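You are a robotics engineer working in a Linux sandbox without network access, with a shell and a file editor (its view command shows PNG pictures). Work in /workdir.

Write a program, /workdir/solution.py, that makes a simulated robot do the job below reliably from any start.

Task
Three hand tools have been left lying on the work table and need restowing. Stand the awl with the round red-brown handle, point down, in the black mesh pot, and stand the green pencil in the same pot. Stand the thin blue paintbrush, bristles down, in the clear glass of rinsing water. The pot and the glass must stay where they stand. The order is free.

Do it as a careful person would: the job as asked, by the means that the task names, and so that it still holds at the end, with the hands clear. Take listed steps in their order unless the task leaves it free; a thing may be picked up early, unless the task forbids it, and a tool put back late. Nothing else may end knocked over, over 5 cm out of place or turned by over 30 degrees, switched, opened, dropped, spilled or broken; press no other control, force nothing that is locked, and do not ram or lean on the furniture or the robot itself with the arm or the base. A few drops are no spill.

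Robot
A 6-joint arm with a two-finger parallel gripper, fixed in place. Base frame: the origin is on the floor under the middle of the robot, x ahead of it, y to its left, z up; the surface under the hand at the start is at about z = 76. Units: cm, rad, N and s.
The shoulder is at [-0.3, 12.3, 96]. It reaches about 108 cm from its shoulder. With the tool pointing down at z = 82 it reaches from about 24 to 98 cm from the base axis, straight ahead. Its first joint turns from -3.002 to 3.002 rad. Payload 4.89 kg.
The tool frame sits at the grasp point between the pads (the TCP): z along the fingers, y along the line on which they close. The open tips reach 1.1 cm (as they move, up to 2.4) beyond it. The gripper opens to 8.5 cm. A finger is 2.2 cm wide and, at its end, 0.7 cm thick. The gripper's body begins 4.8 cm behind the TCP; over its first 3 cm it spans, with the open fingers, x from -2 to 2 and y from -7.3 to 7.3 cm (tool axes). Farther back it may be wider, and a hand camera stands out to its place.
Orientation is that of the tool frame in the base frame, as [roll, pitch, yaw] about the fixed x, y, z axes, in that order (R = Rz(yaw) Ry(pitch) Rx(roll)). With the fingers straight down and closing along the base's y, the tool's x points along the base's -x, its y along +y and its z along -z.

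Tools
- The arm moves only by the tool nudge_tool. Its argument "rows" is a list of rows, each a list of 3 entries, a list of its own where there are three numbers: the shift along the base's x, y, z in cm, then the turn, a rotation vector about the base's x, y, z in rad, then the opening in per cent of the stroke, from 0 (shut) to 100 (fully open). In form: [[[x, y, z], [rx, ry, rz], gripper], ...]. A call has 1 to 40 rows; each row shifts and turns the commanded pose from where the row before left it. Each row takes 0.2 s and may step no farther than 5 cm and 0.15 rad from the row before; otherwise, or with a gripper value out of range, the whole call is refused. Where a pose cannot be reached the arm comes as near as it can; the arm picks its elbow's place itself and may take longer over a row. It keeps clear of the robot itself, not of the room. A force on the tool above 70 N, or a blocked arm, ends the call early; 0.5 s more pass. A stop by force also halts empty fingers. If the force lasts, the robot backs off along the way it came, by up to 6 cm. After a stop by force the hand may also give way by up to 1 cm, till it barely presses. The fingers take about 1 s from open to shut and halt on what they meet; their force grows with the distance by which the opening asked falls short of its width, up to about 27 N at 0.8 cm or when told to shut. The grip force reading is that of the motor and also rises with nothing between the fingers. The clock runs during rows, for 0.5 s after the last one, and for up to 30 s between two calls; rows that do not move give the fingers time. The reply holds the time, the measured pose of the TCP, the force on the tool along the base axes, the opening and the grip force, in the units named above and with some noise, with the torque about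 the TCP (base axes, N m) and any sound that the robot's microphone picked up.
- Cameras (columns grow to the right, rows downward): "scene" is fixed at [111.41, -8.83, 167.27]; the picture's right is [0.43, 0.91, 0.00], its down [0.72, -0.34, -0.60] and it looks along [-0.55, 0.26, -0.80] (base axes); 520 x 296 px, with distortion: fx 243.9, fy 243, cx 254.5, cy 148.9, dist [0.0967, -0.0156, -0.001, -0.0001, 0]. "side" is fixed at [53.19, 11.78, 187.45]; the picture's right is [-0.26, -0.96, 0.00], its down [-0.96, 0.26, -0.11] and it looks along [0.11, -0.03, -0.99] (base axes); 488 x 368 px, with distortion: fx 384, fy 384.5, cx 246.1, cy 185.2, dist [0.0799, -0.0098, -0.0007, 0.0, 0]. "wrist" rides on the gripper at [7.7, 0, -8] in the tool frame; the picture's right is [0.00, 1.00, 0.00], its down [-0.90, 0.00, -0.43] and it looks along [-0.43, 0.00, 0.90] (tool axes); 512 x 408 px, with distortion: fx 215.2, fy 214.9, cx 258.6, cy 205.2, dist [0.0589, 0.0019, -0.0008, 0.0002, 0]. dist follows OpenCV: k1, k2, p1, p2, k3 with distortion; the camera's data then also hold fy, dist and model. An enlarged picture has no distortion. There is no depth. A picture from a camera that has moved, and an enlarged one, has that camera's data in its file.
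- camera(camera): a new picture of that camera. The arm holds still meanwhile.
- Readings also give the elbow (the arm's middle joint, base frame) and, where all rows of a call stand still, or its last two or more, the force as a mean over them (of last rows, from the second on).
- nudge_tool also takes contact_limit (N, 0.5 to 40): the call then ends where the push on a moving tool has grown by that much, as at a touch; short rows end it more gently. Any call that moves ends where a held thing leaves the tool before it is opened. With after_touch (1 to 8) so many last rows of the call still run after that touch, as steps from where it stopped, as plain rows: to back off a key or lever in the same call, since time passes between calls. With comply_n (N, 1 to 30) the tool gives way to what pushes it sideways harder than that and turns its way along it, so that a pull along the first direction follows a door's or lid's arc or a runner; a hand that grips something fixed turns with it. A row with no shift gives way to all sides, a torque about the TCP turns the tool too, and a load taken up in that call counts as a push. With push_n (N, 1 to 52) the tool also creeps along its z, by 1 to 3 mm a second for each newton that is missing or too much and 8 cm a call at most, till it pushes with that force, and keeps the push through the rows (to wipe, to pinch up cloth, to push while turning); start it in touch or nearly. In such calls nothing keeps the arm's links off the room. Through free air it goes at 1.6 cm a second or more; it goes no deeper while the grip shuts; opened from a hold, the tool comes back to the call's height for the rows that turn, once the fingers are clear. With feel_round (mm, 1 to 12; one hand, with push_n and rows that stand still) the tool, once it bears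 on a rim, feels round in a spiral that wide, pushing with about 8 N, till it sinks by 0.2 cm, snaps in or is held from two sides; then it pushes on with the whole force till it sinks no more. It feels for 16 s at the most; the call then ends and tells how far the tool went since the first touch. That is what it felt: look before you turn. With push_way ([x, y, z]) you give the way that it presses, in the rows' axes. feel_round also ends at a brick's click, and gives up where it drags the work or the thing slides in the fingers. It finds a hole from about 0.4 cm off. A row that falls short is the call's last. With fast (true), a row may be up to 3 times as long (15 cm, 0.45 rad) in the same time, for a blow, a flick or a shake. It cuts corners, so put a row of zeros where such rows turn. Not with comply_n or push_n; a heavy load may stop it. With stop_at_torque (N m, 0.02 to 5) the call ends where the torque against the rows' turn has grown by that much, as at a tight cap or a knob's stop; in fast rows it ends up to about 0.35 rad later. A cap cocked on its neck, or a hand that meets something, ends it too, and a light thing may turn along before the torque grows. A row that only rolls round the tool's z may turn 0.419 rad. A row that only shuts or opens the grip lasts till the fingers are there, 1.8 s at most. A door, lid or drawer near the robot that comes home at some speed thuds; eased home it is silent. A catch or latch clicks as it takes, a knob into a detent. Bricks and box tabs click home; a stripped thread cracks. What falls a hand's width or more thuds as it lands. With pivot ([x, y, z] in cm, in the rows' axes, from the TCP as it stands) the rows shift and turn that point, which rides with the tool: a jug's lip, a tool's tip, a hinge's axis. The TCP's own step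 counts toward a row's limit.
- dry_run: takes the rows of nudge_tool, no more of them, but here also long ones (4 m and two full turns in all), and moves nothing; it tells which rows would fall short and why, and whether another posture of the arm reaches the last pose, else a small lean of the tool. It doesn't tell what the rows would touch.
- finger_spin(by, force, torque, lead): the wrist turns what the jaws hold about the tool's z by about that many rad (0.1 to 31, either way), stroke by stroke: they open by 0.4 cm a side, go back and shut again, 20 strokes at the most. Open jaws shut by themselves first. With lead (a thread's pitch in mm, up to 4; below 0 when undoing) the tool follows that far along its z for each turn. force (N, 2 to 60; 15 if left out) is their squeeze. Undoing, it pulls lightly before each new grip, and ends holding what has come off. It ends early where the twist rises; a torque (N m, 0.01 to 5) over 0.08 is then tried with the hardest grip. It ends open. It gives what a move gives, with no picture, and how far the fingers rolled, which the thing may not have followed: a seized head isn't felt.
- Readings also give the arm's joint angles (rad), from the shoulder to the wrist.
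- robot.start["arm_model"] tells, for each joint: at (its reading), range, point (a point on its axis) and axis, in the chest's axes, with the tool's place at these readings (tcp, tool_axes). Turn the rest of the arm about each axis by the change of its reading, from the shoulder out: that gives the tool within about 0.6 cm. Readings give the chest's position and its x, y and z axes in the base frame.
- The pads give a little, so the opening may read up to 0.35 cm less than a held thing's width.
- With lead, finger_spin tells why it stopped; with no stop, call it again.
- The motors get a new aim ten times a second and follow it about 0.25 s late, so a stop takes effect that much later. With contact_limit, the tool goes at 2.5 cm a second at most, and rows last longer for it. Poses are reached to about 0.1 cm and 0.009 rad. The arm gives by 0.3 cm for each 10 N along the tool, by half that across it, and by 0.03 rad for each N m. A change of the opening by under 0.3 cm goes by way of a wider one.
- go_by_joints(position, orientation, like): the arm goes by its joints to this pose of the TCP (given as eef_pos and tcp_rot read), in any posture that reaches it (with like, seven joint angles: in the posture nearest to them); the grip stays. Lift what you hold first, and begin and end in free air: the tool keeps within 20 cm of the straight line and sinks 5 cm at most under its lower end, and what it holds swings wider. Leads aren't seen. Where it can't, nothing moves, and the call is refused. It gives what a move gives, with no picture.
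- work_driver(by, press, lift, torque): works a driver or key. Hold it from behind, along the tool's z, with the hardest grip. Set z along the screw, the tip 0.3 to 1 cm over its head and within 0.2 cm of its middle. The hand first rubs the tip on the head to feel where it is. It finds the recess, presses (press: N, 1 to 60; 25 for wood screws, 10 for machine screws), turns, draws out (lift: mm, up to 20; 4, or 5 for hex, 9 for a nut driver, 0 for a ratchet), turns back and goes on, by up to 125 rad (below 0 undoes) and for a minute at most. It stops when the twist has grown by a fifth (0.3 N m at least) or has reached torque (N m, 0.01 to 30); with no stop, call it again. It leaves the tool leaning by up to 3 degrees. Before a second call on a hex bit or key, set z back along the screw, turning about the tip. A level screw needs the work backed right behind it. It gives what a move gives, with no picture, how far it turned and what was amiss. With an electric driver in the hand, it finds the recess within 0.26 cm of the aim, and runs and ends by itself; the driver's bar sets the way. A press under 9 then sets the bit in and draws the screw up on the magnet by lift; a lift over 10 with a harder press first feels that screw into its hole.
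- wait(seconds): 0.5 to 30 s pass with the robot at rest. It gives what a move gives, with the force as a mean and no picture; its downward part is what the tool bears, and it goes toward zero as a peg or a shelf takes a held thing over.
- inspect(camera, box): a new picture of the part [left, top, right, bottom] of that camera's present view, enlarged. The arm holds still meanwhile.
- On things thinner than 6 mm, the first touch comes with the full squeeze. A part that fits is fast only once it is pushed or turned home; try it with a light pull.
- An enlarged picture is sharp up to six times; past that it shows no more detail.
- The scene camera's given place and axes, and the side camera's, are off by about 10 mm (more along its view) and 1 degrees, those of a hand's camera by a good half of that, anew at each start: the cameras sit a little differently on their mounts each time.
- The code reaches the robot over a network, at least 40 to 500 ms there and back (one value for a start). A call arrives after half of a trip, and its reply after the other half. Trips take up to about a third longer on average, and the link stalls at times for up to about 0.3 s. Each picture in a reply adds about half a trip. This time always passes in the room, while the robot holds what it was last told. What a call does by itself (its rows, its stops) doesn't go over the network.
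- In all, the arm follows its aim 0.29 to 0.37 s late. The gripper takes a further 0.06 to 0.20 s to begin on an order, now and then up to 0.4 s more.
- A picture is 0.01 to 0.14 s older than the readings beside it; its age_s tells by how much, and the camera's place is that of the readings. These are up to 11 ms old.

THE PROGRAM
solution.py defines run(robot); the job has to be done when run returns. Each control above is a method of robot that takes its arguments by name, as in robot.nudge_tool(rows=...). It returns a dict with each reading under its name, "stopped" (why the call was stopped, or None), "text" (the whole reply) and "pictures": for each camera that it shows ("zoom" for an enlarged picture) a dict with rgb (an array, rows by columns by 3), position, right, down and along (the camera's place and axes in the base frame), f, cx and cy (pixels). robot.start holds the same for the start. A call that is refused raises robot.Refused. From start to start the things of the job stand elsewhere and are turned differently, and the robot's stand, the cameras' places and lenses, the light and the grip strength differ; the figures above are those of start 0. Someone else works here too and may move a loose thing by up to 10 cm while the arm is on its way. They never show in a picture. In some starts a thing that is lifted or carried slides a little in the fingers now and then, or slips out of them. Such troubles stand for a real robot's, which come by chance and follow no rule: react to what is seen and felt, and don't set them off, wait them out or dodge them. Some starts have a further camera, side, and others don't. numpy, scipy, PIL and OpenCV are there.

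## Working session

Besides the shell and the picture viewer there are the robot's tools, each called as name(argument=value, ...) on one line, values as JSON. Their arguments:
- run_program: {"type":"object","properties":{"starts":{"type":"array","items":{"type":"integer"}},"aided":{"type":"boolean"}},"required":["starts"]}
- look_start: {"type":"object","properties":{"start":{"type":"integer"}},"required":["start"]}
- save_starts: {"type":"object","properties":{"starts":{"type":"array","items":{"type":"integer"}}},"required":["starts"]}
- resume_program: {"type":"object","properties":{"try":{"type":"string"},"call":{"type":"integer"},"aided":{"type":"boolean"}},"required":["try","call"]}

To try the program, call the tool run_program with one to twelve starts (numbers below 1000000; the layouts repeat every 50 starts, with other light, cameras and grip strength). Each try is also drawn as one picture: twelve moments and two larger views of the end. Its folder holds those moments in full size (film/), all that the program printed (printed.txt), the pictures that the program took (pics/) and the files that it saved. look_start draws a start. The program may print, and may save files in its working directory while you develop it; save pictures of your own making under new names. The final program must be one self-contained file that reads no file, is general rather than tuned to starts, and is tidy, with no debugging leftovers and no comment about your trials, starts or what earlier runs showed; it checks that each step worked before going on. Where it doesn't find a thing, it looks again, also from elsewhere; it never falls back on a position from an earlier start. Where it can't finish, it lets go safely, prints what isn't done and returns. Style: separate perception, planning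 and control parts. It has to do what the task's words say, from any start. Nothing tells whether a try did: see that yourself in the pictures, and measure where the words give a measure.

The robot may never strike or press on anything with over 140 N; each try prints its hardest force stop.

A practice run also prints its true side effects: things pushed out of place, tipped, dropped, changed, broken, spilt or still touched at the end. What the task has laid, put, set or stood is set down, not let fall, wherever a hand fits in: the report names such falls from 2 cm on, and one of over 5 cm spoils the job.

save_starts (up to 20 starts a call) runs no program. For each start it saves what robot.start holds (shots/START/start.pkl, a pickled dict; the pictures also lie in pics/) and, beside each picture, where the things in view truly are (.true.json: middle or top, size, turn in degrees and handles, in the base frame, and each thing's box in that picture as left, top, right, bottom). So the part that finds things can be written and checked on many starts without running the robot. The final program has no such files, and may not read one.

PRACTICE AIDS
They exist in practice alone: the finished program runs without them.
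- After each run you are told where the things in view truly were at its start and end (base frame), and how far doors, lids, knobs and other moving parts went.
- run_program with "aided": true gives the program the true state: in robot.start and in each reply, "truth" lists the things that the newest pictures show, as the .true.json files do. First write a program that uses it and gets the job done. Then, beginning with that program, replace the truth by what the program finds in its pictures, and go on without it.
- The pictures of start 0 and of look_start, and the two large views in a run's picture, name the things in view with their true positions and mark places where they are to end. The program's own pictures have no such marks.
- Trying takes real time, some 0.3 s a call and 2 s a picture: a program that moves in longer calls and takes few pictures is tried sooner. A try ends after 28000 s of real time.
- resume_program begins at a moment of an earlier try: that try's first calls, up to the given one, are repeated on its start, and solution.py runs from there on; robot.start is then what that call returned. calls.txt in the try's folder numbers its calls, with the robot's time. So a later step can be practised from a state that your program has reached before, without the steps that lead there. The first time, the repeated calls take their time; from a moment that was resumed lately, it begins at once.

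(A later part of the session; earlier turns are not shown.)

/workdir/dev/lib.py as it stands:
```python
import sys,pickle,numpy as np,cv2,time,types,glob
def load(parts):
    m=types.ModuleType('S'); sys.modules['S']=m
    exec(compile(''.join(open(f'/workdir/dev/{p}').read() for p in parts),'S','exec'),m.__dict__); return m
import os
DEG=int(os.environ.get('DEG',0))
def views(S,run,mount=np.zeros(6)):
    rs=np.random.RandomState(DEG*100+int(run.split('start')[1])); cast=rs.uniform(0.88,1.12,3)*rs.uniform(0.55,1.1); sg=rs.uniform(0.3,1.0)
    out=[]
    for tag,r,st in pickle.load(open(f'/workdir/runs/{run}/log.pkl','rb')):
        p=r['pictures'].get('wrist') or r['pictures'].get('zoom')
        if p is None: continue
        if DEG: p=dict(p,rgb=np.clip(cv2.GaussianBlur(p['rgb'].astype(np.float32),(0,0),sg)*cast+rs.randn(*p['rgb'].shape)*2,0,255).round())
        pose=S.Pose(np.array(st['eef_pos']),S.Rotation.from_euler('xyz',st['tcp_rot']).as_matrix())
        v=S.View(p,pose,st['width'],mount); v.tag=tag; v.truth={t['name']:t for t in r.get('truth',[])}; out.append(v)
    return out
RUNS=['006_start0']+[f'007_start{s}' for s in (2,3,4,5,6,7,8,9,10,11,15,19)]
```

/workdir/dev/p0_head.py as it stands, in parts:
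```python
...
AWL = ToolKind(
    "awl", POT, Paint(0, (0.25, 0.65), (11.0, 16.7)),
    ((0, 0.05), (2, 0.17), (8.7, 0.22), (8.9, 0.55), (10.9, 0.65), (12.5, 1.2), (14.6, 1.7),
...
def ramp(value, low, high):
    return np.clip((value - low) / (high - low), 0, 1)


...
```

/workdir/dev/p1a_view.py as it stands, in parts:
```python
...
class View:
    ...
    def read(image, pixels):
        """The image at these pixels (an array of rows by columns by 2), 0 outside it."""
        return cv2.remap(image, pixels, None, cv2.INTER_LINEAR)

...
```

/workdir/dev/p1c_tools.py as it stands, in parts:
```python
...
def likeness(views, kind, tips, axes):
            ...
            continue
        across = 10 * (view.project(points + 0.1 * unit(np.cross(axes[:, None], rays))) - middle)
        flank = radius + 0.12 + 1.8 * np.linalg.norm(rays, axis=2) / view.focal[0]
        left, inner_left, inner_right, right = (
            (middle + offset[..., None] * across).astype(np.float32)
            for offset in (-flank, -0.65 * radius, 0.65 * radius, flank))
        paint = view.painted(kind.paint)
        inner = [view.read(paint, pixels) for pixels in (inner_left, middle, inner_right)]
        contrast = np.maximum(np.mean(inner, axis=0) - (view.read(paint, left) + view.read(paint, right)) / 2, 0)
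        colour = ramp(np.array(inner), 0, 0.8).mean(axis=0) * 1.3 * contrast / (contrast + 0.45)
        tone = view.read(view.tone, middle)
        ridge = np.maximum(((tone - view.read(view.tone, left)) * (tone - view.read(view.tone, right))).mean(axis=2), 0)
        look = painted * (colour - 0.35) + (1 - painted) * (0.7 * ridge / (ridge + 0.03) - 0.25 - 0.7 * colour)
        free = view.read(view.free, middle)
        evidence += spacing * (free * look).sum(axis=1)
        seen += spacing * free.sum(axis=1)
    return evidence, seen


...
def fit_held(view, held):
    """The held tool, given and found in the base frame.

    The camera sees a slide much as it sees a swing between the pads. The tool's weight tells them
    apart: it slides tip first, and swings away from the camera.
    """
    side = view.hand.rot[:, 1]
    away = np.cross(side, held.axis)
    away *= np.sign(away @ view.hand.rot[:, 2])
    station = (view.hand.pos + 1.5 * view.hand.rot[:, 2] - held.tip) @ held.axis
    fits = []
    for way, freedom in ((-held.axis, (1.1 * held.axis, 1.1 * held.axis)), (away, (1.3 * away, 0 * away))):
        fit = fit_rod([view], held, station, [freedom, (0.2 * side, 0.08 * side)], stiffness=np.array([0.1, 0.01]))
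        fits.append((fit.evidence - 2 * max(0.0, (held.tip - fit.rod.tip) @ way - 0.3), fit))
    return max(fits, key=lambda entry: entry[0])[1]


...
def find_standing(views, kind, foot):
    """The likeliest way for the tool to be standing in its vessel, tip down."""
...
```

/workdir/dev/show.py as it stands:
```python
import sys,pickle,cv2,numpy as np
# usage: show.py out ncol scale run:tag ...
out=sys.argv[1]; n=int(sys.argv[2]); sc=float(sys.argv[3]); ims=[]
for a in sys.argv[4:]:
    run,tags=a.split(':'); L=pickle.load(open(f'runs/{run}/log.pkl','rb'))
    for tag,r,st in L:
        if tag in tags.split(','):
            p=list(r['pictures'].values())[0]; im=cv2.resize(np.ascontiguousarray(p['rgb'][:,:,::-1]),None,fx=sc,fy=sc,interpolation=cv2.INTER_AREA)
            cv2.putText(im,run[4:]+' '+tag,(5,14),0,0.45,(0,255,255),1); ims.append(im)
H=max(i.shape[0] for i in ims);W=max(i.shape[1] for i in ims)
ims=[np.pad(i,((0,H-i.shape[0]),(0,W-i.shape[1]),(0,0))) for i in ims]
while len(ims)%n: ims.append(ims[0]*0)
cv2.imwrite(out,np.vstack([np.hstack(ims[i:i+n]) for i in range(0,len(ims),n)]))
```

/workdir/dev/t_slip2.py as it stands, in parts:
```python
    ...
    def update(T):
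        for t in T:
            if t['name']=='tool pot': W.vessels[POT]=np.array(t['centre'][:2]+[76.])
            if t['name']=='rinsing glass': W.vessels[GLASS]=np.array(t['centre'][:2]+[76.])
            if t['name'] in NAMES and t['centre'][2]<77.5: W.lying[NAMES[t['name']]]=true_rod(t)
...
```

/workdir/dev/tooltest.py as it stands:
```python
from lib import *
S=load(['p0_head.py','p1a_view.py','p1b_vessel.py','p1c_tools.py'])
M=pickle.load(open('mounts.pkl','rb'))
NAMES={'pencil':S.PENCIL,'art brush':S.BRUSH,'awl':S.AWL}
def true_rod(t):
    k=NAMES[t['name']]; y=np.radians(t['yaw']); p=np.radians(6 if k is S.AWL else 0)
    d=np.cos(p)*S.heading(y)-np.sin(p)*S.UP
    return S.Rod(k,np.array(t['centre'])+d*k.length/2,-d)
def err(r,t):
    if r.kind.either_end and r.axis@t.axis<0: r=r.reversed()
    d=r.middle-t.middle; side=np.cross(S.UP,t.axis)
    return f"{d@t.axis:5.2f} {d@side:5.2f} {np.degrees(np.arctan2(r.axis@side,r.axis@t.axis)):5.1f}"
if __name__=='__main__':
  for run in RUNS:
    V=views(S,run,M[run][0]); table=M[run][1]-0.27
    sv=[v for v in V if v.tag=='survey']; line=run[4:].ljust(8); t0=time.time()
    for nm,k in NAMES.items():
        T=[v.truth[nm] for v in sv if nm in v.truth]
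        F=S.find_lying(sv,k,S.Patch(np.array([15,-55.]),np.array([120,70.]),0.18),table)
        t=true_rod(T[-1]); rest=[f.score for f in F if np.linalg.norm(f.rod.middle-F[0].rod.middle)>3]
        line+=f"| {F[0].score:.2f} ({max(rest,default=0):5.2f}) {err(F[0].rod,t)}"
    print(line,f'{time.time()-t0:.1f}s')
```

```bash
cd /workdir/dev; sed -i 's/for way, freedom in ((-held.axis, (1.1 \* held.axis, 1.1 \* held.axis)), (away, (1.3 \* away, 0 \* away))):/for way, freedom, stiffness in ((-held.axis, (1.1 * held.axis, 1.1 * held.axis), 0.05),\n                                    (away, (1.3 * away, 0 * away), 0.3)):/; s/stiffness=np.array(\[0.1, 0.01\]))/np.array([stiffness, 0.01]))/' p1c_tools.py; python heldtest.py | grep  "'view'"; cat > standtest.py <<'EOF'
from tooltest import *
import collections
D=collections.defaultdict(list)
for run in RUNS:
    V=views(S,run,M[run][0]); table=M[run][1]-0.27; T={}
    for v in V:
        T.update(v.truth)
        if not any(w in v.tag for w in ('after','close','awl view')): continue
        for nm,k in NAMES.items():
            vn='tool pot' if k.vessel is S.POT else 'rinsing glass'
            if (k.vessel is S.GLASS)!=('glass' in v.tag or 'brush' in v.tag) or (v.tag.startswith('awl view') and k is S.AWL): continue
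            foot=np.array(T[vn]['centre'][:2]+[table]); c=np.array(T[nm]['centre'])
            present=c[2]>80 and np.linalg.norm((c-foot)[:2])<5
            t0=time.time(); f=S.find_standing([v],k,foot); dt=time.time()-t0
            da=(np.degrees(np.arctan2(f.rod.axis[1],f.rod.axis[0]))-T[nm]['yaw'])%180; da=min(da,180-da)
            D[nm,v.tag if present else 'absent'].append([f.score,f.evidence,np.linalg.norm(f.rod.middle-c) if present else 0,da if present else 0])
            if present and (f.score<0.05 or np.linalg.norm(f.rod.middle-c)>1.2) or not present and f.score>0.05: print(run,v.tag,nm,present,round(f.score,2),(f.rod.middle-c).round(1),round(da))
for key,d in sorted(D.items()):
    d=np.array(d); print(str(key).ljust(36),' | '.join(f'{n} {a:5.2f} {m:5.2f} {b:5.2f}' for n,a,m,b in zip(('score','ev','err','az'),d.min(0),np.median(d,0),d.max(0))))
print(dt)
EOF
python standtest.py
```

```text
('art brush', 'view', (0, -2))   score  0.30  0.34  0.39 | along  0.01  0.02  0.48 | norm -1.95 -0.46 -0.18 | side  0.03  0.15  0.26
('art brush', 'view', (0, 0))    score  0.33  0.36  0.44 | along -0.27  0.05  0.28 | norm -0.00  0.26  1.29 | side  0.08  0.15  0.30
('art brush', 'view', (2, 0))    score  0.30  0.36  0.43 | along -0.03  0.19  0.63 | norm -0.00  0.00  0.00 | side  0.06  0.16  0.30
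('awl', 'view', (0, -2))         score  0.19  0.25  0.31 | along -0.01  0.09  0.97 | norm -1.93 -1.53 -0.30 | side -0.17  0.02  0.33
('awl', 'view', (0, 0))          score  0.24  0.27  0.31 | along  0.00  0.05  0.72 | norm -0.06  0.32  1.23 | side -0.17 -0.04  0.20
('awl', 'view', (2, 0))          score  0.24  0.27  0.30 | along  0.08  0.24  0.85 | norm -0.00 -0.00  0.00 | side -0.10  0.05  0.47
('pencil', 'view', (0, -2))      score  0.25  0.41  0.49 | along -0.00  0.01  0.01 | norm -0.37 -0.11  0.14 | side  0.02  0.14  0.30
('pencil', 'view', (0, 0))       score  0.28  0.42  0.49 | along  0.00  0.00  0.17 | norm -0.00  0.13  0.97 | side  0.02  0.16  0.32
('pencil', 'view', (2, 0))       score  0.25  0.42  0.47 | along -0.03  0.08  0.24 | norm -0.00  0.00  0.00 | side  0.02  0.16  0.33
006_start0 close mesh pot awl False 0.13 [-43.9   4.3   6.5] 45
006_start0 close mesh pot zoom awl False 0.12 [-46.6   5.4   6.7] 74
006_start0 pencil after awl False 0.1 [-43.7   5.4   6.3] 57
007_start2 close mesh pot awl False 0.14 [-44.5  -7.6   6.5] 65
007_start2 close mesh pot zoom awl False 0.07 [-43.6  -4.9   6.6] 18
007_start2 pencil after awl False 0.14 [-44.3  -5.    6.3] 72
007_start2 pencil after zoom awl False 0.12 [-44.3  -5.    6.3] 72
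007_start3 close mesh pot awl False 0.17 [-20.1 -15.5   6.5] 81
007_start3 close mesh pot zoom awl False 0.08 [-17.6 -14.6   6.5] 52
007_start3 pencil after awl False 0.15 [-23.  -24.7   6.3] 61
007_start3 pencil after zoom awl False 0.18 [-23.1 -24.9   6.3] 62
007_start4 close mesh pot awl False 0.11 [-49.3   4.6   6.5] 70
007_start4 close mesh pot zoom awl False 0.08 [-47.5   6.4   6.6] 65
007_start4 pencil after awl False 0.14 [-51.6   5.9   6.3] 88
007_start4 pencil after zoom awl False 0.16 [-51.5   5.9   6.3] 88
007_start4 awl after zoom awl True 0.09 [1.9 0.6 0. ] 82
007_start5 close mesh pot awl False 0.19 [-26.9 -16.4   6.6] 85
007_start5 close mesh pot awl False 0.15 [-24.4 -16.5   6.5] 2
007_start5 pencil after awl False 0.17 [-25.2 -18.6   6.4] 32
007_start5 pencil after zoom awl False 0.16 [-25.3 -18.7   6.4] 31
007_start6 close mesh pot awl False 0.12 [-41.    0.3   6.6] 34
007_start6 close mesh pot zoom awl False 0.14 [-36.9   2.    6.7] 43
007_start6 close mesh pot awl False 0.17 [-39.6  -0.1   6.6] 47
007_start6 pencil after awl False 0.14 [-40.6   1.9   6.3] 33
007_start6 pencil after zoom awl False 0.16 [-40.9   1.9   6.3] 29
007_start7 close mesh pot awl False 0.12 [-50.2   3.5   6.5] 70
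007_start7 close mesh pot zoom awl False 0.11 [-50.7   7.3   6.6] 23
007_start8 close mesh pot awl False 0.12 [-54.1   6.3   6.5] 67
007_start8 close mesh pot awl False 0.09 [-55.1  10.1   6.5] 46
007_start8 pencil after awl False 0.12 [-56.3   9.2   6.3] 33
007_start9 close mesh pot awl False 0.13 [-42.7  -2.1   6.6] 38
007_start9 close mesh pot zoom awl False 0.07 [-40.7   1.2   6.7] 80
007_start9 close mesh pot awl False 0.13 [-41.3  -2.5   6.6] 47
007_start9 pencil after awl False 0.13 [-42.1  -0.8   6.4] 47
007_start9 pencil after zoom awl False 0.15 [-42.   -0.8   6.4] 46
007_start10 close mesh pot awl False 0.14 [-52.1  10.1   6.7] 48
007_start10 close mesh pot zoom awl False 0.09 [-50.9  12.7   6.7] 30
007_start10 close mesh pot awl False 0.06 [-53.   12.7   6.7] 25
007_start10 pencil after awl False 0.13 [-54.3  10.6   6.3] 89
007_start10 pencil after zoom awl False 0.14 [-54.4  10.5   6.4] 90
007_start11 close mesh pot awl False 0.1 [-37.1  -8.7   6.5] 38
007_start11 pencil after awl False 0.13 [-36.4  -8.2   6.3] 61
007_start11 pencil after zoom awl False 0.15 [-36.4  -8.2   6.3] 62
007_start15 close mesh pot awl False 0.14 [-30.7 -28.2   6.5] 89
007_start15 close mesh pot zoom awl False 0.1 [-27.4 -28.9   6.6] 58
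007_start15 close mesh pot awl False 0.11 [-29.9 -29.9   6.6] 44
007_start15 pencil after awl False 0.13 [-30.6 -29.    6.3] 75
007_start15 pencil after zoom awl False 0.13 [-30.5 -29.    6.3] 75
007_start19 close mesh pot awl False 0.08 [-40.7 -12.6   6.5] 75
007_start19 close mesh pot zoom awl False 0.08 [-38.8 -11.4   6.4] 69
007_start19 close mesh pot awl False 0.09 [-40.9 -13.7   6.6] 22
007_start19 pencil after awl False 0.11 [-38.7 -13.1   6.4] 42
007_start19 pencil after zoom awl False 0.06 [-38.6 -13.1   6.3] 42
('art brush', 'absent')              score -0.17 -0.14 -0.09 | ev -4.81 -3.35 -1.57 | err  0.00  0.00  0.00 | az  0.00  0.00  0.00
('art brush', 'brush after')         score  0.30  0.42  0.48 | ev  8.55 11.92 13.47 | err  0.09  0.13  0.48 | az  0.04  0.40  1.02
('art brush', 'brush after zoom')    score  0.32  0.38  0.44 | ev  7.68  9.09 10.71 | err  0.10  0.21  0.45 | az  0.13  0.62  2.09
('awl', 'absent')                    score -0.09  0.11  0.19 | ev -1.86  2.14  4.09 | err  0.00  0.00  0.00 | az  0.00  0.00  0.00
('awl', 'awl after')                 score  0.23  0.29  0.33 | ev  4.72  6.06  6.84 | err  0.05  0.18  0.27 | az  0.04  0.98  2.17
('awl', 'awl after zoom')            score  0.09  0.27  0.31 | ev  1.99  5.64  6.47 | err  0.15  0.22  2.00 | az  0.14  0.93 81.92
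('pencil', 'absent')                 score -0.20 -0.17 -0.10 | ev -4.11 -3.39 -2.11 | err  0.00  0.00  0.00 | az  0.00  0.00  0.00
('pencil', 'awl after')              score  0.40  0.45  0.48 | ev  8.48  9.67 10.33 | err  0.06  0.13  0.60 | az  0.39  1.24  7.30
('pencil', 'awl after zoom')         score  0.34  0.44  0.49 | ev  7.22  9.45 10.47 | err  0.08  0.18  0.57 | az  0.50  1.02  6.61
('pencil', 'awl view')               score  0.42  0.48  0.51 | ev  9.01 10.26 10.89 | err  0.07  0.23  0.58 | az  0.35  2.43  7.34
('pencil', 'awl view zoom')          score  0.41  0.45  0.48 | ev  8.83  9.39 10.28 | err  0.12  0.25  0.55 | az  0.09  2.64  7.62
('pencil', 'pencil after')           score  0.37  0.48  0.50 | ev  7.97 10.26 10.65 | err  0.23  0.35  0.62 | az  0.05  0.52  1.50
('pencil', 'pencil after zoom')      score  0.40  0.46  0.51 | ev  8.45  9.85 10.95 | err  0.07  0.48  0.78 | az  0.04  0.55  1.26
0.21766042709350586
```

```bash
cd /workdir/dev; python - <<'EOF'
s=open('p1c_tools.py').read()
s=s.replace('''        contrast = np.maximum(np.mean(inner, axis=0) - (view.read(paint, left) + view.read(paint, right)) / 2, 0)
''','''        beside = np.maximum(view.read(paint, left), view.read(paint, right))
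        contrast = np.maximum(np.mean(inner, axis=0) - beside, 0)
''')
open('p1c_tools.py','w').write(s)
EOF
(python standtest.py | grep "^(" > o0.txt & python tooltest2.py > o1.txt; wait); cat o0.txt o1.txt; cd ..; python dev/show.py dev/m1.png 4 0.85 "007_start5:close mesh pot,pencil after,awl after" "007_start4:awl after,awl after zoom" "007_start3:pencil after zoom,awl after"
```

```text
('art brush', 'absent')              score -0.17 -0.14 -0.11 | ev -4.81 -3.35 -1.83 | err  0.00  0.00  0.00 | az  0.00  0.00  0.00
('art brush', 'brush after')         score  0.30  0.42  0.48 | ev  8.37 11.93 13.46 | err  0.09  0.13  0.48 | az  0.04  0.40  1.02
('art brush', 'brush after zoom')    score  0.32  0.38  0.44 | ev  7.68  9.07 10.71 | err  0.10  0.24  0.45 | az  0.13  0.62  2.09
('awl', 'absent')                    score -0.10  0.10  0.17 | ev -2.00  2.12  3.51 | err  0.00  0.00  0.00 | az  0.00  0.00  0.00
('awl', 'awl after')                 score  0.22  0.28  0.32 | ev  4.72  5.92  6.81 | err  0.06  0.20  0.46 | az  0.05  0.80  3.53
('awl', 'awl after zoom')            score  0.10  0.26  0.30 | ev  2.01  5.55  6.31 | err  0.09  0.20  2.29 | az  0.11  1.46 81.79
('pencil', 'absent')                 score -0.20 -0.17 -0.11 | ev -4.11 -3.39 -2.26 | err  0.00  0.00  0.00 | az  0.00  0.00  0.00
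('pencil', 'awl after')              score  0.40  0.45  0.48 | ev  8.48  9.65 10.27 | err  0.06  0.13  0.60 | az  0.26  1.24  7.30
('pencil', 'awl after zoom')         score  0.33  0.44  0.49 | ev  7.16  9.44 10.40 | err  0.08  0.19  0.57 | az  0.50  1.02  7.00
('pencil', 'awl view')               score  0.42  0.48  0.51 | ev  9.01 10.26 10.89 | err  0.07  0.23  0.58 | az  0.35  2.43  7.34
('pencil', 'awl view zoom')          score  0.41  0.45  0.48 | ev  8.78  9.38 10.27 | err  0.12  0.25  0.55 | az  0.09  2.64  7.62
('pencil', 'pencil after')           score  0.37  0.48  0.49 | ev  7.93 10.25 10.58 | err  0.23  0.33  0.62 | az  0.05  0.38  1.36
('pencil', 'pencil after zoom')      score  0.38  0.46  0.51 | ev  8.19  9.85 10.95 | err  0.07  0.46  2.69 | az  0.04  0.67  1.30
('pencil', 'sv')         score  0.43.. 0.60 | dir -0.06..-0.01 | along -0.60..-0.22 | side -0.19.. 0.10 | yaw -0.70.. 0.50
('pencil', 'hover')      score  0.49.. 0.53 | dir -0.18..-0.03 | along -0.60..-0.11 | side -0.13.. 0.10 | yaw -0.70.. 0.70
('pencil', 'low')        score  0.49.. 0.53 | dir -0.19..-0.06 | along -0.66..-0.06 | side -0.12.. 0.14 | yaw -0.60.. 0.70
('art brush', 'sv')      score  0.49.. 0.59 | dir  1.59.. 5.06 | along -0.22.. 0.08 | side -0.15.. 0.01 | yaw -0.70.. 1.10
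('art brush', 'hover')   score  0.44.. 0.49 | dir  4.59.. 9.14 | along -0.37..-0.02 | side -0.04.. 0.13 | yaw -0.50.. 1.10
('art brush', 'low')     score  0.33.. 0.46 | dir  5.69..10.78 | along -0.41..-0.04 | side -0.04.. 0.11 | yaw -0.40.. 1.90
('awl', 'sv')            score  0.24.. 0.41 | dir  5.63.. 7.40 | along -0.02.. 0.46 | side -0.08.. 0.13 | yaw -0.30.. 0.60
('awl', 'hover')         score  0.33.. 0.38 | dir  5.06.. 5.63 | along -0.20.. 0.13 | side -0.00.. 0.13 | yaw -0.10.. 0.20
('awl', 'low')           score  0.33.. 0.37 | dir  4.44.. 5.14 | along -0.20.. 0.17 | side  0.05.. 0.14 | yaw -0.10.. 0.10
```

View /workdir/dev/m1.png

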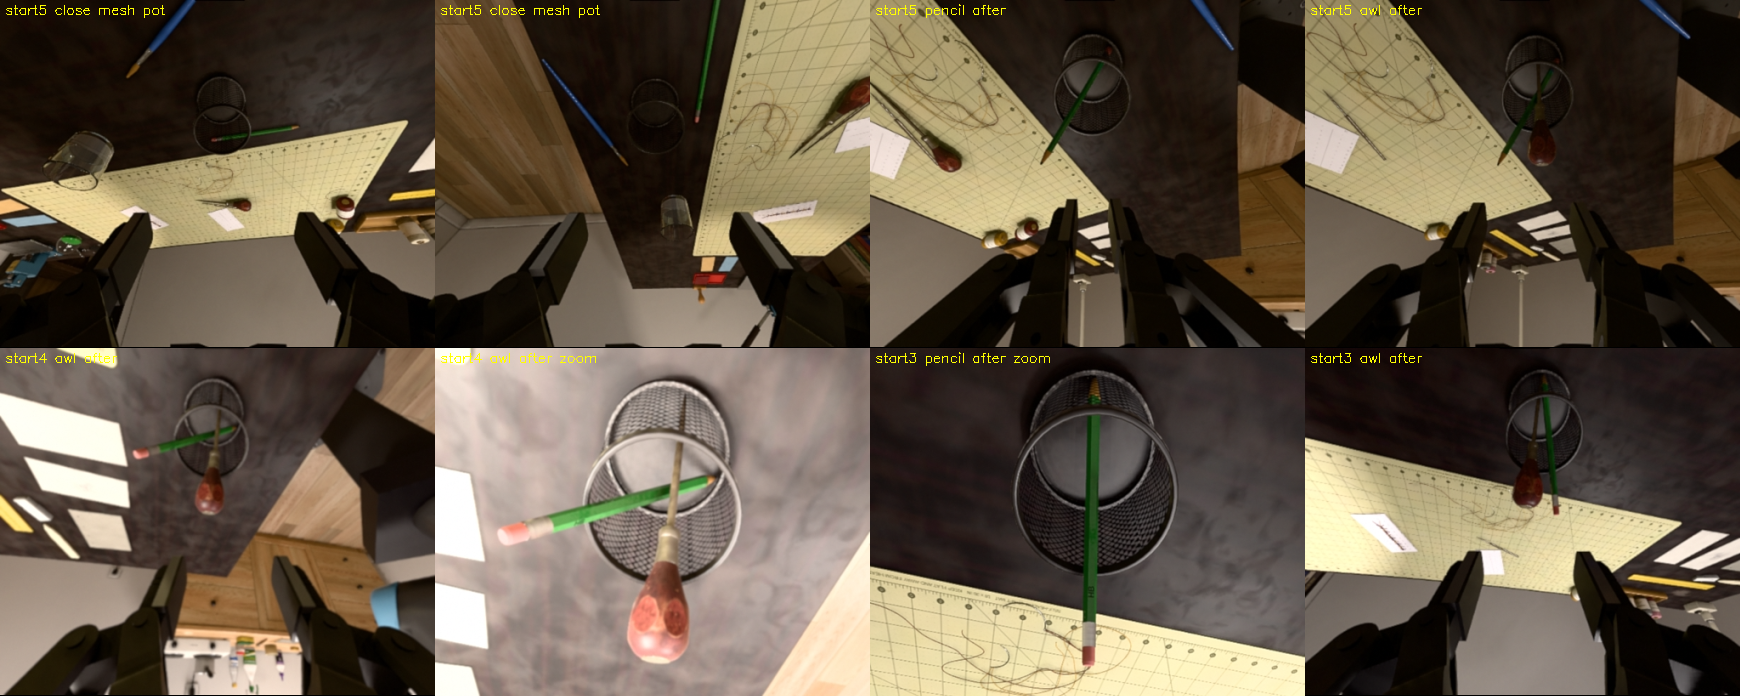

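```bash
cd /workdir/dev; python - <<'EOF'
s=open('p1c_tools.py').read()
a=s.index("        look = painted *"); b=s.index("        seen += spacing")
s=s[:a]+'''        free = view.read(view.free, middle)
        has_colour = ramp((free * painted * colour).sum(axis=1) / ((free * painted).sum(axis=1) + 1), 0.15, 0.5)
        bare = has_colour[:, None] * (0.7 * ridge / (ridge + 0.03) - 0.25 - 0.7 * colour)
        evidence += spacing * (free * (painted * (colour - 0.35) + (1 - painted) * bare)).sum(axis=1)
'''+s[b:]
open('p1c_tools.py','w').write(s)
EOF
sed -i "s/if not any(w in v.tag for w in ('after','close','awl view')): continue/if 'zoom' in v.tag or not any(w in v.tag for w in ('after','close','awl view')): continue/" standtest.py
(python standtest.py > o0.txt & python tooltest2.py > o1.txt; wait); (DEG=1 python standtest.py > o2.txt & DEG=2 python tooltest.py > o3.txt; wait); cat o0.txt o1.txt o2.txt o3.txt
```

```text
('art brush', 'absent')              score -0.20 -0.20 -0.17 | ev -5.49 -5.28 -4.02 | err  0.00  0.00  0.00 | az  0.00  0.00  0.00
('art brush', 'brush after')         score  0.30  0.42  0.48 | ev  8.37 11.93 13.46 | err  0.09  0.13  0.48 | az  0.04  0.40  1.02
('awl', 'absent')                    score -0.10 -0.07  0.04 | ev -1.99 -1.40  0.84 | err  0.00  0.00  0.00 | az  0.00  0.00  0.00
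('awl', 'awl after')                 score  0.22  0.28  0.32 | ev  4.72  5.92  6.81 | err  0.06  0.20  0.46 | az  0.05  0.80  3.53
('pencil', 'absent')                 score -0.23 -0.23 -0.11 | ev -4.83 -4.83 -2.25 | err  0.00  0.00  0.00 | az  0.00  0.00  0.00
('pencil', 'awl after')              score  0.40  0.45  0.48 | ev  8.48  9.65 10.27 | err  0.06  0.13  0.60 | az  0.26  1.24  7.30
('pencil', 'awl view')               score  0.42  0.48  0.51 | ev  9.01 10.26 10.89 | err  0.07  0.23  0.58 | az  0.35  2.43  7.34
('pencil', 'pencil after')           score  0.37  0.48  0.49 | ev  7.93 10.25 10.58 | err  0.23  0.33  0.62 | az  0.05  0.38  1.36
0.21288728713989258
('pencil', 'sv')         score  0.42.. 0.60 | dir -0.06..-0.01 | along -0.60..-0.22 | side -0.18.. 0.10 | yaw -0.70.. 0.50
('pencil', 'hover')      score  0.49.. 0.53 | dir -0.18..-0.03 | along -0.60..-0.11 | side -0.13.. 0.10 | yaw -0.70.. 0.70
('pencil', 'low')        score  0.49.. 0.53 | dir -0.19..-0.06 | along -0.66..-0.06 | side -0.12.. 0.14 | yaw -0.60.. 0.70
('art brush', 'sv')      score  0.49.. 0.59 | dir  1.59.. 5.01 | along -0.22.. 0.08 | side -0.15.. 0.01 | yaw -0.70.. 1.10
('art brush', 'hover')   score  0.44.. 0.49 | dir  4.59.. 9.14 | along -0.37..-0.02 | side -0.04.. 0.13 | yaw -0.50.. 1.10
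('art brush', 'low')     score  0.33.. 0.46 | dir  5.69..10.78 | along -0.41..-0.04 | side -0.04.. 0.11 | yaw -0.40.. 1.90
('awl', 'sv')            score  0.21.. 0.41 | dir  4.77.. 7.16 | along -0.02.. 0.83 | side -0.10.. 0.15 | yaw -0.70.. 0.60
('awl', 'hover')         score  0.33.. 0.38 | dir  5.06.. 5.63 | along -0.20.. 0.13 | side -0.00.. 0.13 | yaw -0.10.. 0.20
('awl', 'low')           score  0.33.. 0.37 | dir  4.44.. 5.14 | along -0.20.. 0.17 | side  0.05.. 0.14 | yaw -0.10.. 0.10
007_start9 pencil after pencil True 0.42 [-2.7  0.7 -0. ] 1
('art brush', 'absent')              score -0.20 -0.20 -0.17 | ev -5.49 -5.28 -4.02 | err  0.00  0.00  0.00 | az  0.00  0.00  0.00
('art brush', 'brush after')         score  0.17  0.38  0.48 | ev  4.84 10.72 13.43 | err  0.06  0.11  0.33 | az  0.01  0.39  0.88
('awl', 'absent')                    score -0.10 -0.07 -0.04 | ev -1.99 -1.57 -0.78 | err  0.00  0.00  0.00 | az  0.00  0.00  0.00
('awl', 'awl after')                 score  0.20  0.28  0.32 | ev  4.18  5.97  6.76 | err  0.04  0.16  0.27 | az  0.06  0.94  1.90
('pencil', 'absent')                 score -0.23 -0.23 -0.10 | ev -4.83 -4.82 -2.17 | err  0.00  0.00  0.00 | az  0.00  0.00  0.00
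('pencil', 'awl after')              score  0.36  0.44  0.47 | ev  7.78  9.42 10.15 | err  0.07  0.18  0.58 | az  0.03  1.00  6.91
('pencil', 'awl view')               score  0.41  0.46  0.50 | ev  8.79  9.88 10.69 | err  0.06  0.21  0.64 | az  0.45  1.84  7.06
('pencil', 'pencil after')           score  0.37  0.47  0.49 | ev  7.83 10.04 10.43 | err  0.15  0.36  2.80 | az  0.03  0.61  1.54
0.21431207656860352
start0  | 0.56 ( 0.17) -0.40 -0.02   0.1| 0.59 ( 0.22) -0.02 -0.04   0.1| 0.35 ( 0.00)  0.22  0.15  -0.0 15.9s
start2  | 0.57 ( 0.20) -0.43  0.03   0.1| 0.62 ( 0.29)  0.06  0.01  -0.6| 0.37 ( 0.02)  0.20  0.10  -0.2 12.3s
start3  | 0.51 ( 0.12) -0.44 -0.01  -0.4| 0.57 ( 0.20) -0.01  0.00  -0.3| 0.35 ( 0.08) -0.04  0.09  -0.0 11.3s
start4  | 0.52 ( 0.14) -0.52  0.06  -0.2| 0.52 ( 0.00) -0.04 -0.04   0.6| 0.32 ( 0.03)  0.23  0.11   0.2 11.0s
start5  | 0.33 ( 0.01) -0.24  0.02   0.2| 0.59 ( 0.24) -0.01 -0.11  -0.4| 0.37 ( 0.08)  0.02 -0.01  -0.0 10.7s
start6  | 0.56 ( 0.20) -0.40 -0.05  -0.1| 0.45 ( 0.00)  0.08  0.00   0.3| 0.35 ( 0.02)  0.12  0.03  -0.0 10.7s
start7  | 0.50 ( 0.19) -0.56 -0.02  -0.4| 0.54 ( 0.20) -0.07  0.00   0.4| 0.32 ( 0.04)  0.08  0.07   0.1 10.8s
start8  | 0.57 ( 0.18) -0.40 -0.15  -0.1| 0.26 ( 0.08)  0.33 -0.14   1.2| 0.08 (-0.03)  0.97 -0.04  -0.7 10.8s
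start9  | 0.48 ( 0.08) -0.30 -0.12  -0.6| 0.56 ( 0.20)  0.01 -0.08   0.6| 0.36 ( 0.02)  0.22  0.01  -0.0 11.1s
start10 | 0.58 ( 0.14) -0.43  0.02   0.6| 0.58 ( 0.22) -0.05  0.01  -0.2| 0.19 (-0.02)  0.48  0.02  -0.7 11.4s
start11 | 0.55 ( 0.17) -0.33  0.01   0.5| 0.56 ( 0.00) -0.01 -0.01   0.0| 0.26 ( 0.02)  0.68  0.14   0.2 11.7s
start15 | 0.58 ( 0.21) -0.39  0.11  -0.3| 0.51 ( 0.00) -0.03 -0.00  -0.3| 0.26 ( 0.01)  0.31  0.02  -0.4 13.2s
start19 | 0.57 ( 0.18) -0.37 -0.11   0.3| 0.43 ( 0.00)  0.23 -0.06   0.3| 0.04 (-0.01)  0.97 -0.13  -1.1 12.6s
```

```bash
cd /workdir/dev; sed -i 's/Paint(0, (0.25, 0.65)/Paint(0, (0.18, 0.58)/' p0_head.py; cat > moved.py <<'EOF'
from lib import *
for run in RUNS+['004_start1']:
    L=pickle.load(open(f'/workdir/runs/{run}/log.pkl','rb')); last={}; done=set()
    for i,(tag,r,st) in enumerate(L):
        for t in r.get('truth',[]):
            n=t['name']; c=np.array(t.get('centre',t.get('top')))
            if n in last and n not in done and np.linalg.norm(c-last[n][0])>1.0:
                done.add(n)
                if abs(c[2]-last[n][0][2])<0.5: print(run,n,last[n][0],'->',c,'| last seen',last[n][1],np.round(last[n][2]),'t',last[n][3],'| now',tag,np.round(st['eef_pos']),'t',st['time'])
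            last[n]=(c,tag,st['eef_pos'],st['time'])
EOF
python moved.py; (python standtest.py | grep awl > o0.txt & DEG=2 python tooltest.py | cut -c1-8,74- > o3.txt; wait); cat o0.txt o3.txt
```

```text
006_start0 curved needle [77.6 14.1 76.3] -> [83.4 17.3 76.3] | last seen survey [ 87.  12. 106.] t 20.9 | now survey [ 79.  31. 107.] t 25.6
006_start0 blank board [45.6 55.5 76.1] -> [38.9 62.9 76.1] | last seen survey [ 54.  47. 108.] t 30.6 | now survey [ 54.  47. 108.] t 30.6
006_start0 thread roll [69.2 58.3 78.3] -> [79.  67.7 78.3] | last seen survey [ 54.  47. 108.] t 30.6 | now survey [ 54.  47. 108.] t 30.6
006_start0 art brush [66.2 12.3 76.5] -> [64.8  4.4 76.4] | last seen brush hover [67. 12. 84.] t 107.1 | now brush low [67. 12. 79.] t 111.8
007_start2 curved needle [74.1 10.5 76.3] -> [79.9 13.7 76.3] | last seen survey [ 81.  12. 111.] t 21.1 | now survey [ 77.  27. 112.] t 24.7
007_start2 thread roll [65.7 54.8 78.3] -> [75.5 64.1 78.3] | last seen survey [ 57.  44. 112.] t 28.4 | now survey [ 57.  44. 112.] t 28.4
007_start2 blank board [42.1 52.  76.1] -> [35.4 59.4 76.1] | last seen survey [ 57.  44. 112.] t 28.4 | now survey [ 57.  44. 112.] t 28.4
007_start3 curved needle [77.6  7.  76.3] -> [83.4 10.2 76.3] | last seen survey [ 81.  12. 111.] t 26.4 | now survey [ 77.  27. 112.] t 30.4
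007_start3 blank board [45.6 48.4 76.1] -> [38.9 55.9 76.1] | last seen survey [ 57.  43. 112.] t 34.6 | now survey [ 57.  43. 112.] t 34.6
007_start3 thread roll [69.2 51.2 78.3] -> [79.  60.6 78.3] | last seen survey [ 57.  43. 112.] t 34.6 | now survey [ 57.  43. 112.] t 34.6
007_start3 tool pot [68.9  4.7 80.9] -> [65.1 -2.  80.9] | last seen close glass zoom [ 77. -28. 104.] t 59.4 | now pencil hover [52. 18. 83.] t 70.5
007_start4 curved needle [81.1 10.6 76.3] -> [86.9 13.8 76.3] | last seen survey [ 81.  12. 111.] t 23.2 | now survey [ 78.  27. 112.] t 26.8
007_start4 blank board [49.1 52.  76.1] -> [42.4 59.4 76.1] | last seen survey [ 57.  43. 112.] t 30.6 | now survey [ 57.  43. 112.] t 30.6
007_start4 pencil [51.8  7.5 76.4] -> [56.9  4.7 76.4] | last seen pencil hover [57.  8. 84.] t 67.3 | now pencil low [57.  8. 79.] t 71.6
007_start4 bookmark [128.  -28.9  76. ] -> [134.  -22.9  76. ] | last seen brush down [ 92. -26.  89.] t 132.2 | now brush down [ 92. -26.  89.] t 132.2
007_start4 thread roll [72.7 54.8 78.3] -> [82.5 64.2 78.3] | last seen awl hover [88. 30. 84.] t 146.0 | now awl hover [88. 30. 84.] t 146.0
007_start5 curved needle [77.6  7.  76.3] -> [83.4 10.2 76.3] | last seen survey [ 75.   6. 110.] t 11.1 | now survey [ 81.  12. 111.] t 22.9
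007_start5 blank board [45.6 48.5 76.1] -> [38.9 55.9 76.1] | last seen survey [ 57.  43. 112.] t 30.5 | now survey [ 57.  43. 112.] t 30.5
007_start5 thread roll [69.2 51.3 78.3] -> [79.  60.6 78.3] | last seen survey [ 57.  43. 112.] t 30.5 | now survey [ 57.  43. 112.] t 30.5
007_start6 curved needle [77.6  7.  76.3] -> [83.4 10.2 76.3] | last seen survey [ 81.  12. 111.] t 22.4 | now survey [ 78.  27. 112.] t 26.2
007_start6 blank board [45.6 48.4 76.1] -> [38.9 55.9 76.1] | last seen survey [ 57.  43. 112.] t 30.1 | now survey [ 57.  43. 112.] t 30.1
007_start6 thread roll [69.2 51.2 78.3] -> [79.  60.6 78.3] | last seen survey [ 57.  43. 112.] t 30.1 | now survey [ 57.  43. 112.] t 30.1
007_start6 bookmark [124.5 -32.5  76. ] -> [130.5 -26.5  76. ] | last seen brush down [ 88. -33.  89.] t 129.4 | now brush down [ 88. -33.  89.] t 129.4
007_start7 curved needle [74.  17.6 76.3] -> [79.9 20.8 76.3] | last seen survey [ 74.   6. 110.] t 11.9 | now survey [ 78.  27. 112.] t 29.0
007_start7 blank board [42.  59.1 76.1] -> [35.3 66.5 76.1] | last seen close mesh pot [ 32.  32. 103.] t 45.5 | now close mesh pot [ 32.  32. 103.] t 45.5
007_start7 bookmark [120.9 -21.9  76. ] -> [126.9 -15.9  76. ] | last seen close glass [ 92. -13. 104.] t 66.5 | now close glass [ 92. -13. 104.] t 66.5
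007_start7 pencil [47.9  8.9 76.4] -> [54.9  5.8 76.4] | last seen pencil hover [47.  4. 84.] t 75.9 | now pencil low [47.  4. 79.] t 80.3
007_start7 thread roll [65.7 61.9 78.3] -> [75.4 71.2 78.3] | last seen awl hover [80. 37. 84.] t 140.4 | now awl hover [80. 37. 84.] t 140.4
007_start8 curved needle [81.1 10.5 76.3] -> [86.9 13.7 76.3] | last seen survey [ 81.  12. 111.] t 27.1 | now survey [ 78.  27. 112.] t 31.1
007_start8 blank board [49.1 52.  76.1] -> [42.4 59.4 76.1] | last seen survey [ 57.  44. 112.] t 35.2 | now survey [ 57.  44. 112.] t 35.2
007_start8 thread roll [72.8 54.8 78.3] -> [82.5 64.1 78.3] | last seen awl hover [88. 30. 84.] t 150.0 | now awl hover [88. 30. 84.] t 150.0
007_start9 curved needle [81.1 10.5 76.3] -> [86.9 13.7 76.3] | last seen survey [ 81.  12. 111.] t 27.6 | now survey [ 77.  27. 112.] t 32.6
007_start9 blank board [49.1 52.  76.1] -> [42.4 59.4 76.1] | last seen survey [ 57.  43. 112.] t 37.8 | now survey [ 57.  43. 112.] t 37.8
007_start9 thread roll [72.8 54.8 78.3] -> [82.5 64.1 78.3] | last seen awl hover [88. 30. 84.] t 179.9 | now awl hover [88. 30. 84.] t 179.9
007_start10 blank board [49.1 52.  76.1] -> [42.4 59.4 76.1] | last seen survey [ 57.  44. 112.] t 3.2 | now survey [ 57.  44. 112.] t 3.2
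007_start10 curved needle [81.1 10.6 76.3] -> [86.9 13.8 76.3] | last seen survey [ 80.  12. 111.] t 31.8 | now survey [ 78.  27. 112.] t 35.6
007_start10 bookmark [128.  -28.9  76. ] -> [134.  -22.9  76. ] | last seen brush view [ 97. -20. 102.] t 118.8 | now brush view [ 97. -20. 102.] t 118.8
007_start10 thread roll [72.7 54.8 78.3] -> [82.5 64.2 78.3] | last seen awl hover [88. 30. 84.] t 142.8 | now awl hover [88. 30. 84.] t 142.8
007_start11 blank board [52.7 55.5 76.1] -> [45.9 63.  76.1] | last seen survey [ 57.  43. 112.] t 2.9 | now survey [ 57.  43. 112.] t 2.9
007_start11 curved needle [84.7 14.1 76.3] -> [90.5 17.3 76.3] | last seen survey [ 77.  27. 112.] t 33.7 | now survey [ 77.  27. 112.] t 33.7
007_start11 bookmark [131.5 -25.4  76. ] -> [137.5 -19.4  76. ] | last seen brush down [101. -27.  89.] t 123.0 | now brush down [101. -27.  89.] t 123.0
007_start11 thread roll [76.3 58.3 78.3] -> [86.1 67.7 78.3] | last seen awl low [91. 34. 79.] t 140.5 | now awl low [91. 34. 79.] t 140.5
007_start15 curved needle [74.  17.6 76.3] -> [79.9 20.8 76.3] | last seen survey [ 75.   6. 110.] t 15.7 | now survey [ 78.  27. 112.] t 31.4
007_start15 thread roll [65.7 61.9 78.3] -> [75.4 71.2 78.3] | last seen awl hover [80. 38. 84.] t 144.0 | now awl hover [80. 38. 84.] t 144.0
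007_start19 curved needle [77.6 14.1 76.3] -> [83.4 17.3 76.3] | last seen survey [ 81.  12. 111.] t 26.7 | now survey [ 78.  27. 112.] t 31.4
007_start19 blank board [45.6 55.5 76.1] -> [38.9 62.9 76.1] | last seen survey [ 56.  44. 112.] t 36.7 | now survey [ 56.  44. 112.] t 36.7
007_start19 thread roll [69.2 58.3 78.3] -> [79.  67.7 78.3] | last seen awl hover [84. 34. 84.] t 175.5 | now awl hover [84. 34. 84.] t 175.5
004_start1 blank board [45.6 48.5 76.1] -> [38.9 55.9 76.1] | last seen pencil entry [ 36.  29. 102.] t 22.7 | now pencil entry [ 36.  29. 102.] t 22.7
004_start1 curved needle [77.6  7.  76.3] -> [83.4 10.2 76.3] | last seen brush hover [67.  5. 84.] t 47.5 | now brush hover [67.  5. 84.] t 47.5
004_start1 thread roll [69.2 51.3 78.3] -> [79.  60.6 78.3] | last seen awl hover [84. 27. 84.] t 85.3 | now awl hover [84. 27. 84.] t 85.3
007_start6 pencil after awl False 0.07 [-38.6   1.7   6.2] 51
('awl', 'absent')                    score -0.10 -0.06  0.07 | ev -1.99 -1.16  1.46 | err  0.00  0.00  0.00 | az  0.00  0.00  0.00
('awl', 'awl after')                 score  0.23  0.27  0.33 | ev  4.81  5.59  6.99 | err  0.06  0.21  0.49 | az  0.01  1.08  6.60
('pencil', 'awl after')              score  0.40  0.45  0.48 | ev  8.48  9.65 10.27 | err  0.06  0.13  0.60 | az  0.26  1.24  7.30
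('pencil', 'awl view')               score  0.42  0.48  0.51 | ev  9.01 10.26 10.89 | err  0.07  0.23  0.58 | az  0.35  2.43  7.34
start0   0.36 ( 0.03)  0.16  0.15   0.2 13.5s
start2   0.39 ( 0.04)  0.17  0.10  -0.2 12.7s
start3   0.34 ( 0.09) -0.06  0.12  -0.0 12.6s
start4   0.32 ( 0.04)  0.22  0.12   0.2 12.6s
start5   0.36 ( 0.10)  0.02 -0.01  -0.0 12.4s
start6   0.38 ( 0.04)  0.02  0.01  -0.0 12.1s
start7   0.34 ( 0.05)  0.01  0.09   0.2 11.3s
start8   0.19 (-0.02)  0.62 -0.00  -0.4 12.7s
start9   0.36 ( 0.04)  0.19  0.05  -0.0 12.2s
start10  0.25 (-0.02)  0.27  0.08   0.2 12.6s
start11  0.29 ( 0.04)  0.44  0.12   0.4 11.2s
start15  0.31 ( 0.03)  0.32  0.08  -0.0 11.9s
start19  0.14 (-0.00)  0.80 -0.12  -0.8 11.8s
```

```bash
cd /workdir; grep -h -i -E "fall short|falls short|dry|stopped" runs/00[23]*/printed.txt | cut -c1-400 | head -12; ls runs/009_start5 runs/009_start5/pics | head -30; sed -n 1,12p runs/009_start5/calls.txt; cat runs/009_start5/printed.txt | cut -c1-200 | head; cat runs/007_start5/out.txt | grep -v "^   " | cut -c1-160
```

```text
dict_keys(['stopped', 'text', 'taken', 'truth', 'pictures'])
dict_keys(['stopped', 'text', 'taken', 'truth', 'pictures'])
dict_keys(['stopped', 'text', 'taken', 'truth', 'pictures'])
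dict_keys(['stopped', 'text', 'taken', 'truth', 'pictures'])
dict_keys(['stopped', 'text', 'taken', 'truth', 'pictures'])
{'stopped': None, 'text': 'would fall short: row 1 (row 1: joint 3 at its end (1 is at the shoulder); short by 20.9 cm and 0.0 rad; no clear posture reaches the last pose from here)', 'would fall short': 'row 1 (row 1: joint 3 at its end (1 is at the shoulder); short by 20.9 cm and 0.0 rad; no clear posture reaches the last pose from here)', 'truth': [{'name': 'awl', 'centre': [87.3, 28.0, 77.1], 
go [52 18 77] [51.99, 18.03, 78.83] [-0.001  0.002 -0.002] [-0.1, -0.2, -0.3] 2.95 stopped in row 4: the force on the tool changed by as much as was asked; the commanded pose now lies on the row's line, as far along as the tool got
stopped in row 4: the force on the tool changed by as much as was asked; the commanded pose now lies on the row's line, as far along as the tool got
go [52 18 77] [52.12, 17.99, 79.03] [-0.001  0.002 -0.002] [0.0, 0.0, -0.2] 0.0 stopped in row 4: the force on the tool changed by as much as was asked; the commanded pose now lies on the row's line, as far along as the tool got
stopped in row 4: the force on the tool changed by as much as was asked; the commanded pose now lies on the row's line, as far along as the tool got
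go [52 18 77] [51.8, 18.02, 78.1] [-0.002 -0.005  0.007] [-0.5, 0.0, 0.7] 5.1 stopped in row 7: the force on the tool changed by as much as was asked; the commanded pose now lies on the row's line, as far along as the tool got
stopped in row 7: the force on the tool changed by as much as was asked; the commanded pose now lies on the row's line, as far along as the tool got
runs/009_start5:
calls.txt
film
film.png
out.txt
pics
printed.txt
solution.py

runs/009_start5/pics:
000_scene.json
000_scene.png
000_side.json
000_side.png
000_wrist.json
000_wrist.png
002_scene.json
002_scene.png
006_wrist.json
006_wrist.png
086_scene.json
086_scene.png
089_wrist.json
089_wrist.png
163_scene.json
163_scene.png
166_wrist.json
166_wrist.png
1 1.8 s nudge_tool
2 1.9 s camera
3 10.7 s nudge_tool
4 11.8 s nudge_tool
5 12.0 s camera
6 14.1 s nudge_tool
7 15.0 s nudge_tool
8 16.6 s nudge_tool
9 17.8 s nudge_tool
10 25.6 s nudge_tool
11 27.0 s nudge_tool
12 27.9 s nudge_tool
touch True [ 0.02  0.01 -0.1 ]
grip 0.75 36.9
  expect [63.7 12.9 83.5] 0.75
  expect [61.4  3.9 97.8] 61.0 0.75
par [1.83 0.   0.  ] vessel [61.5  3.7 76. ]
in True
floor False [-0.08 -0.05 -1.26]
touch True [-0.04 -0.04 -0.08]
grip 0.79 36.4
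  expect [55.6 -6.6 83.5] 0.79
SETBACK the goal of a move is out of reach 0.79
grip 3.39 36.2
  expect [87.2 20.9 84.1] 3.39
  expect [63.5  3.1 98. ] 69.0 3.32
par [ 1.83 -1.6   0.  ] vessel [61.5  3.7 76. ]
in False
floor True [ 0.01  0.09 -0.35]
```

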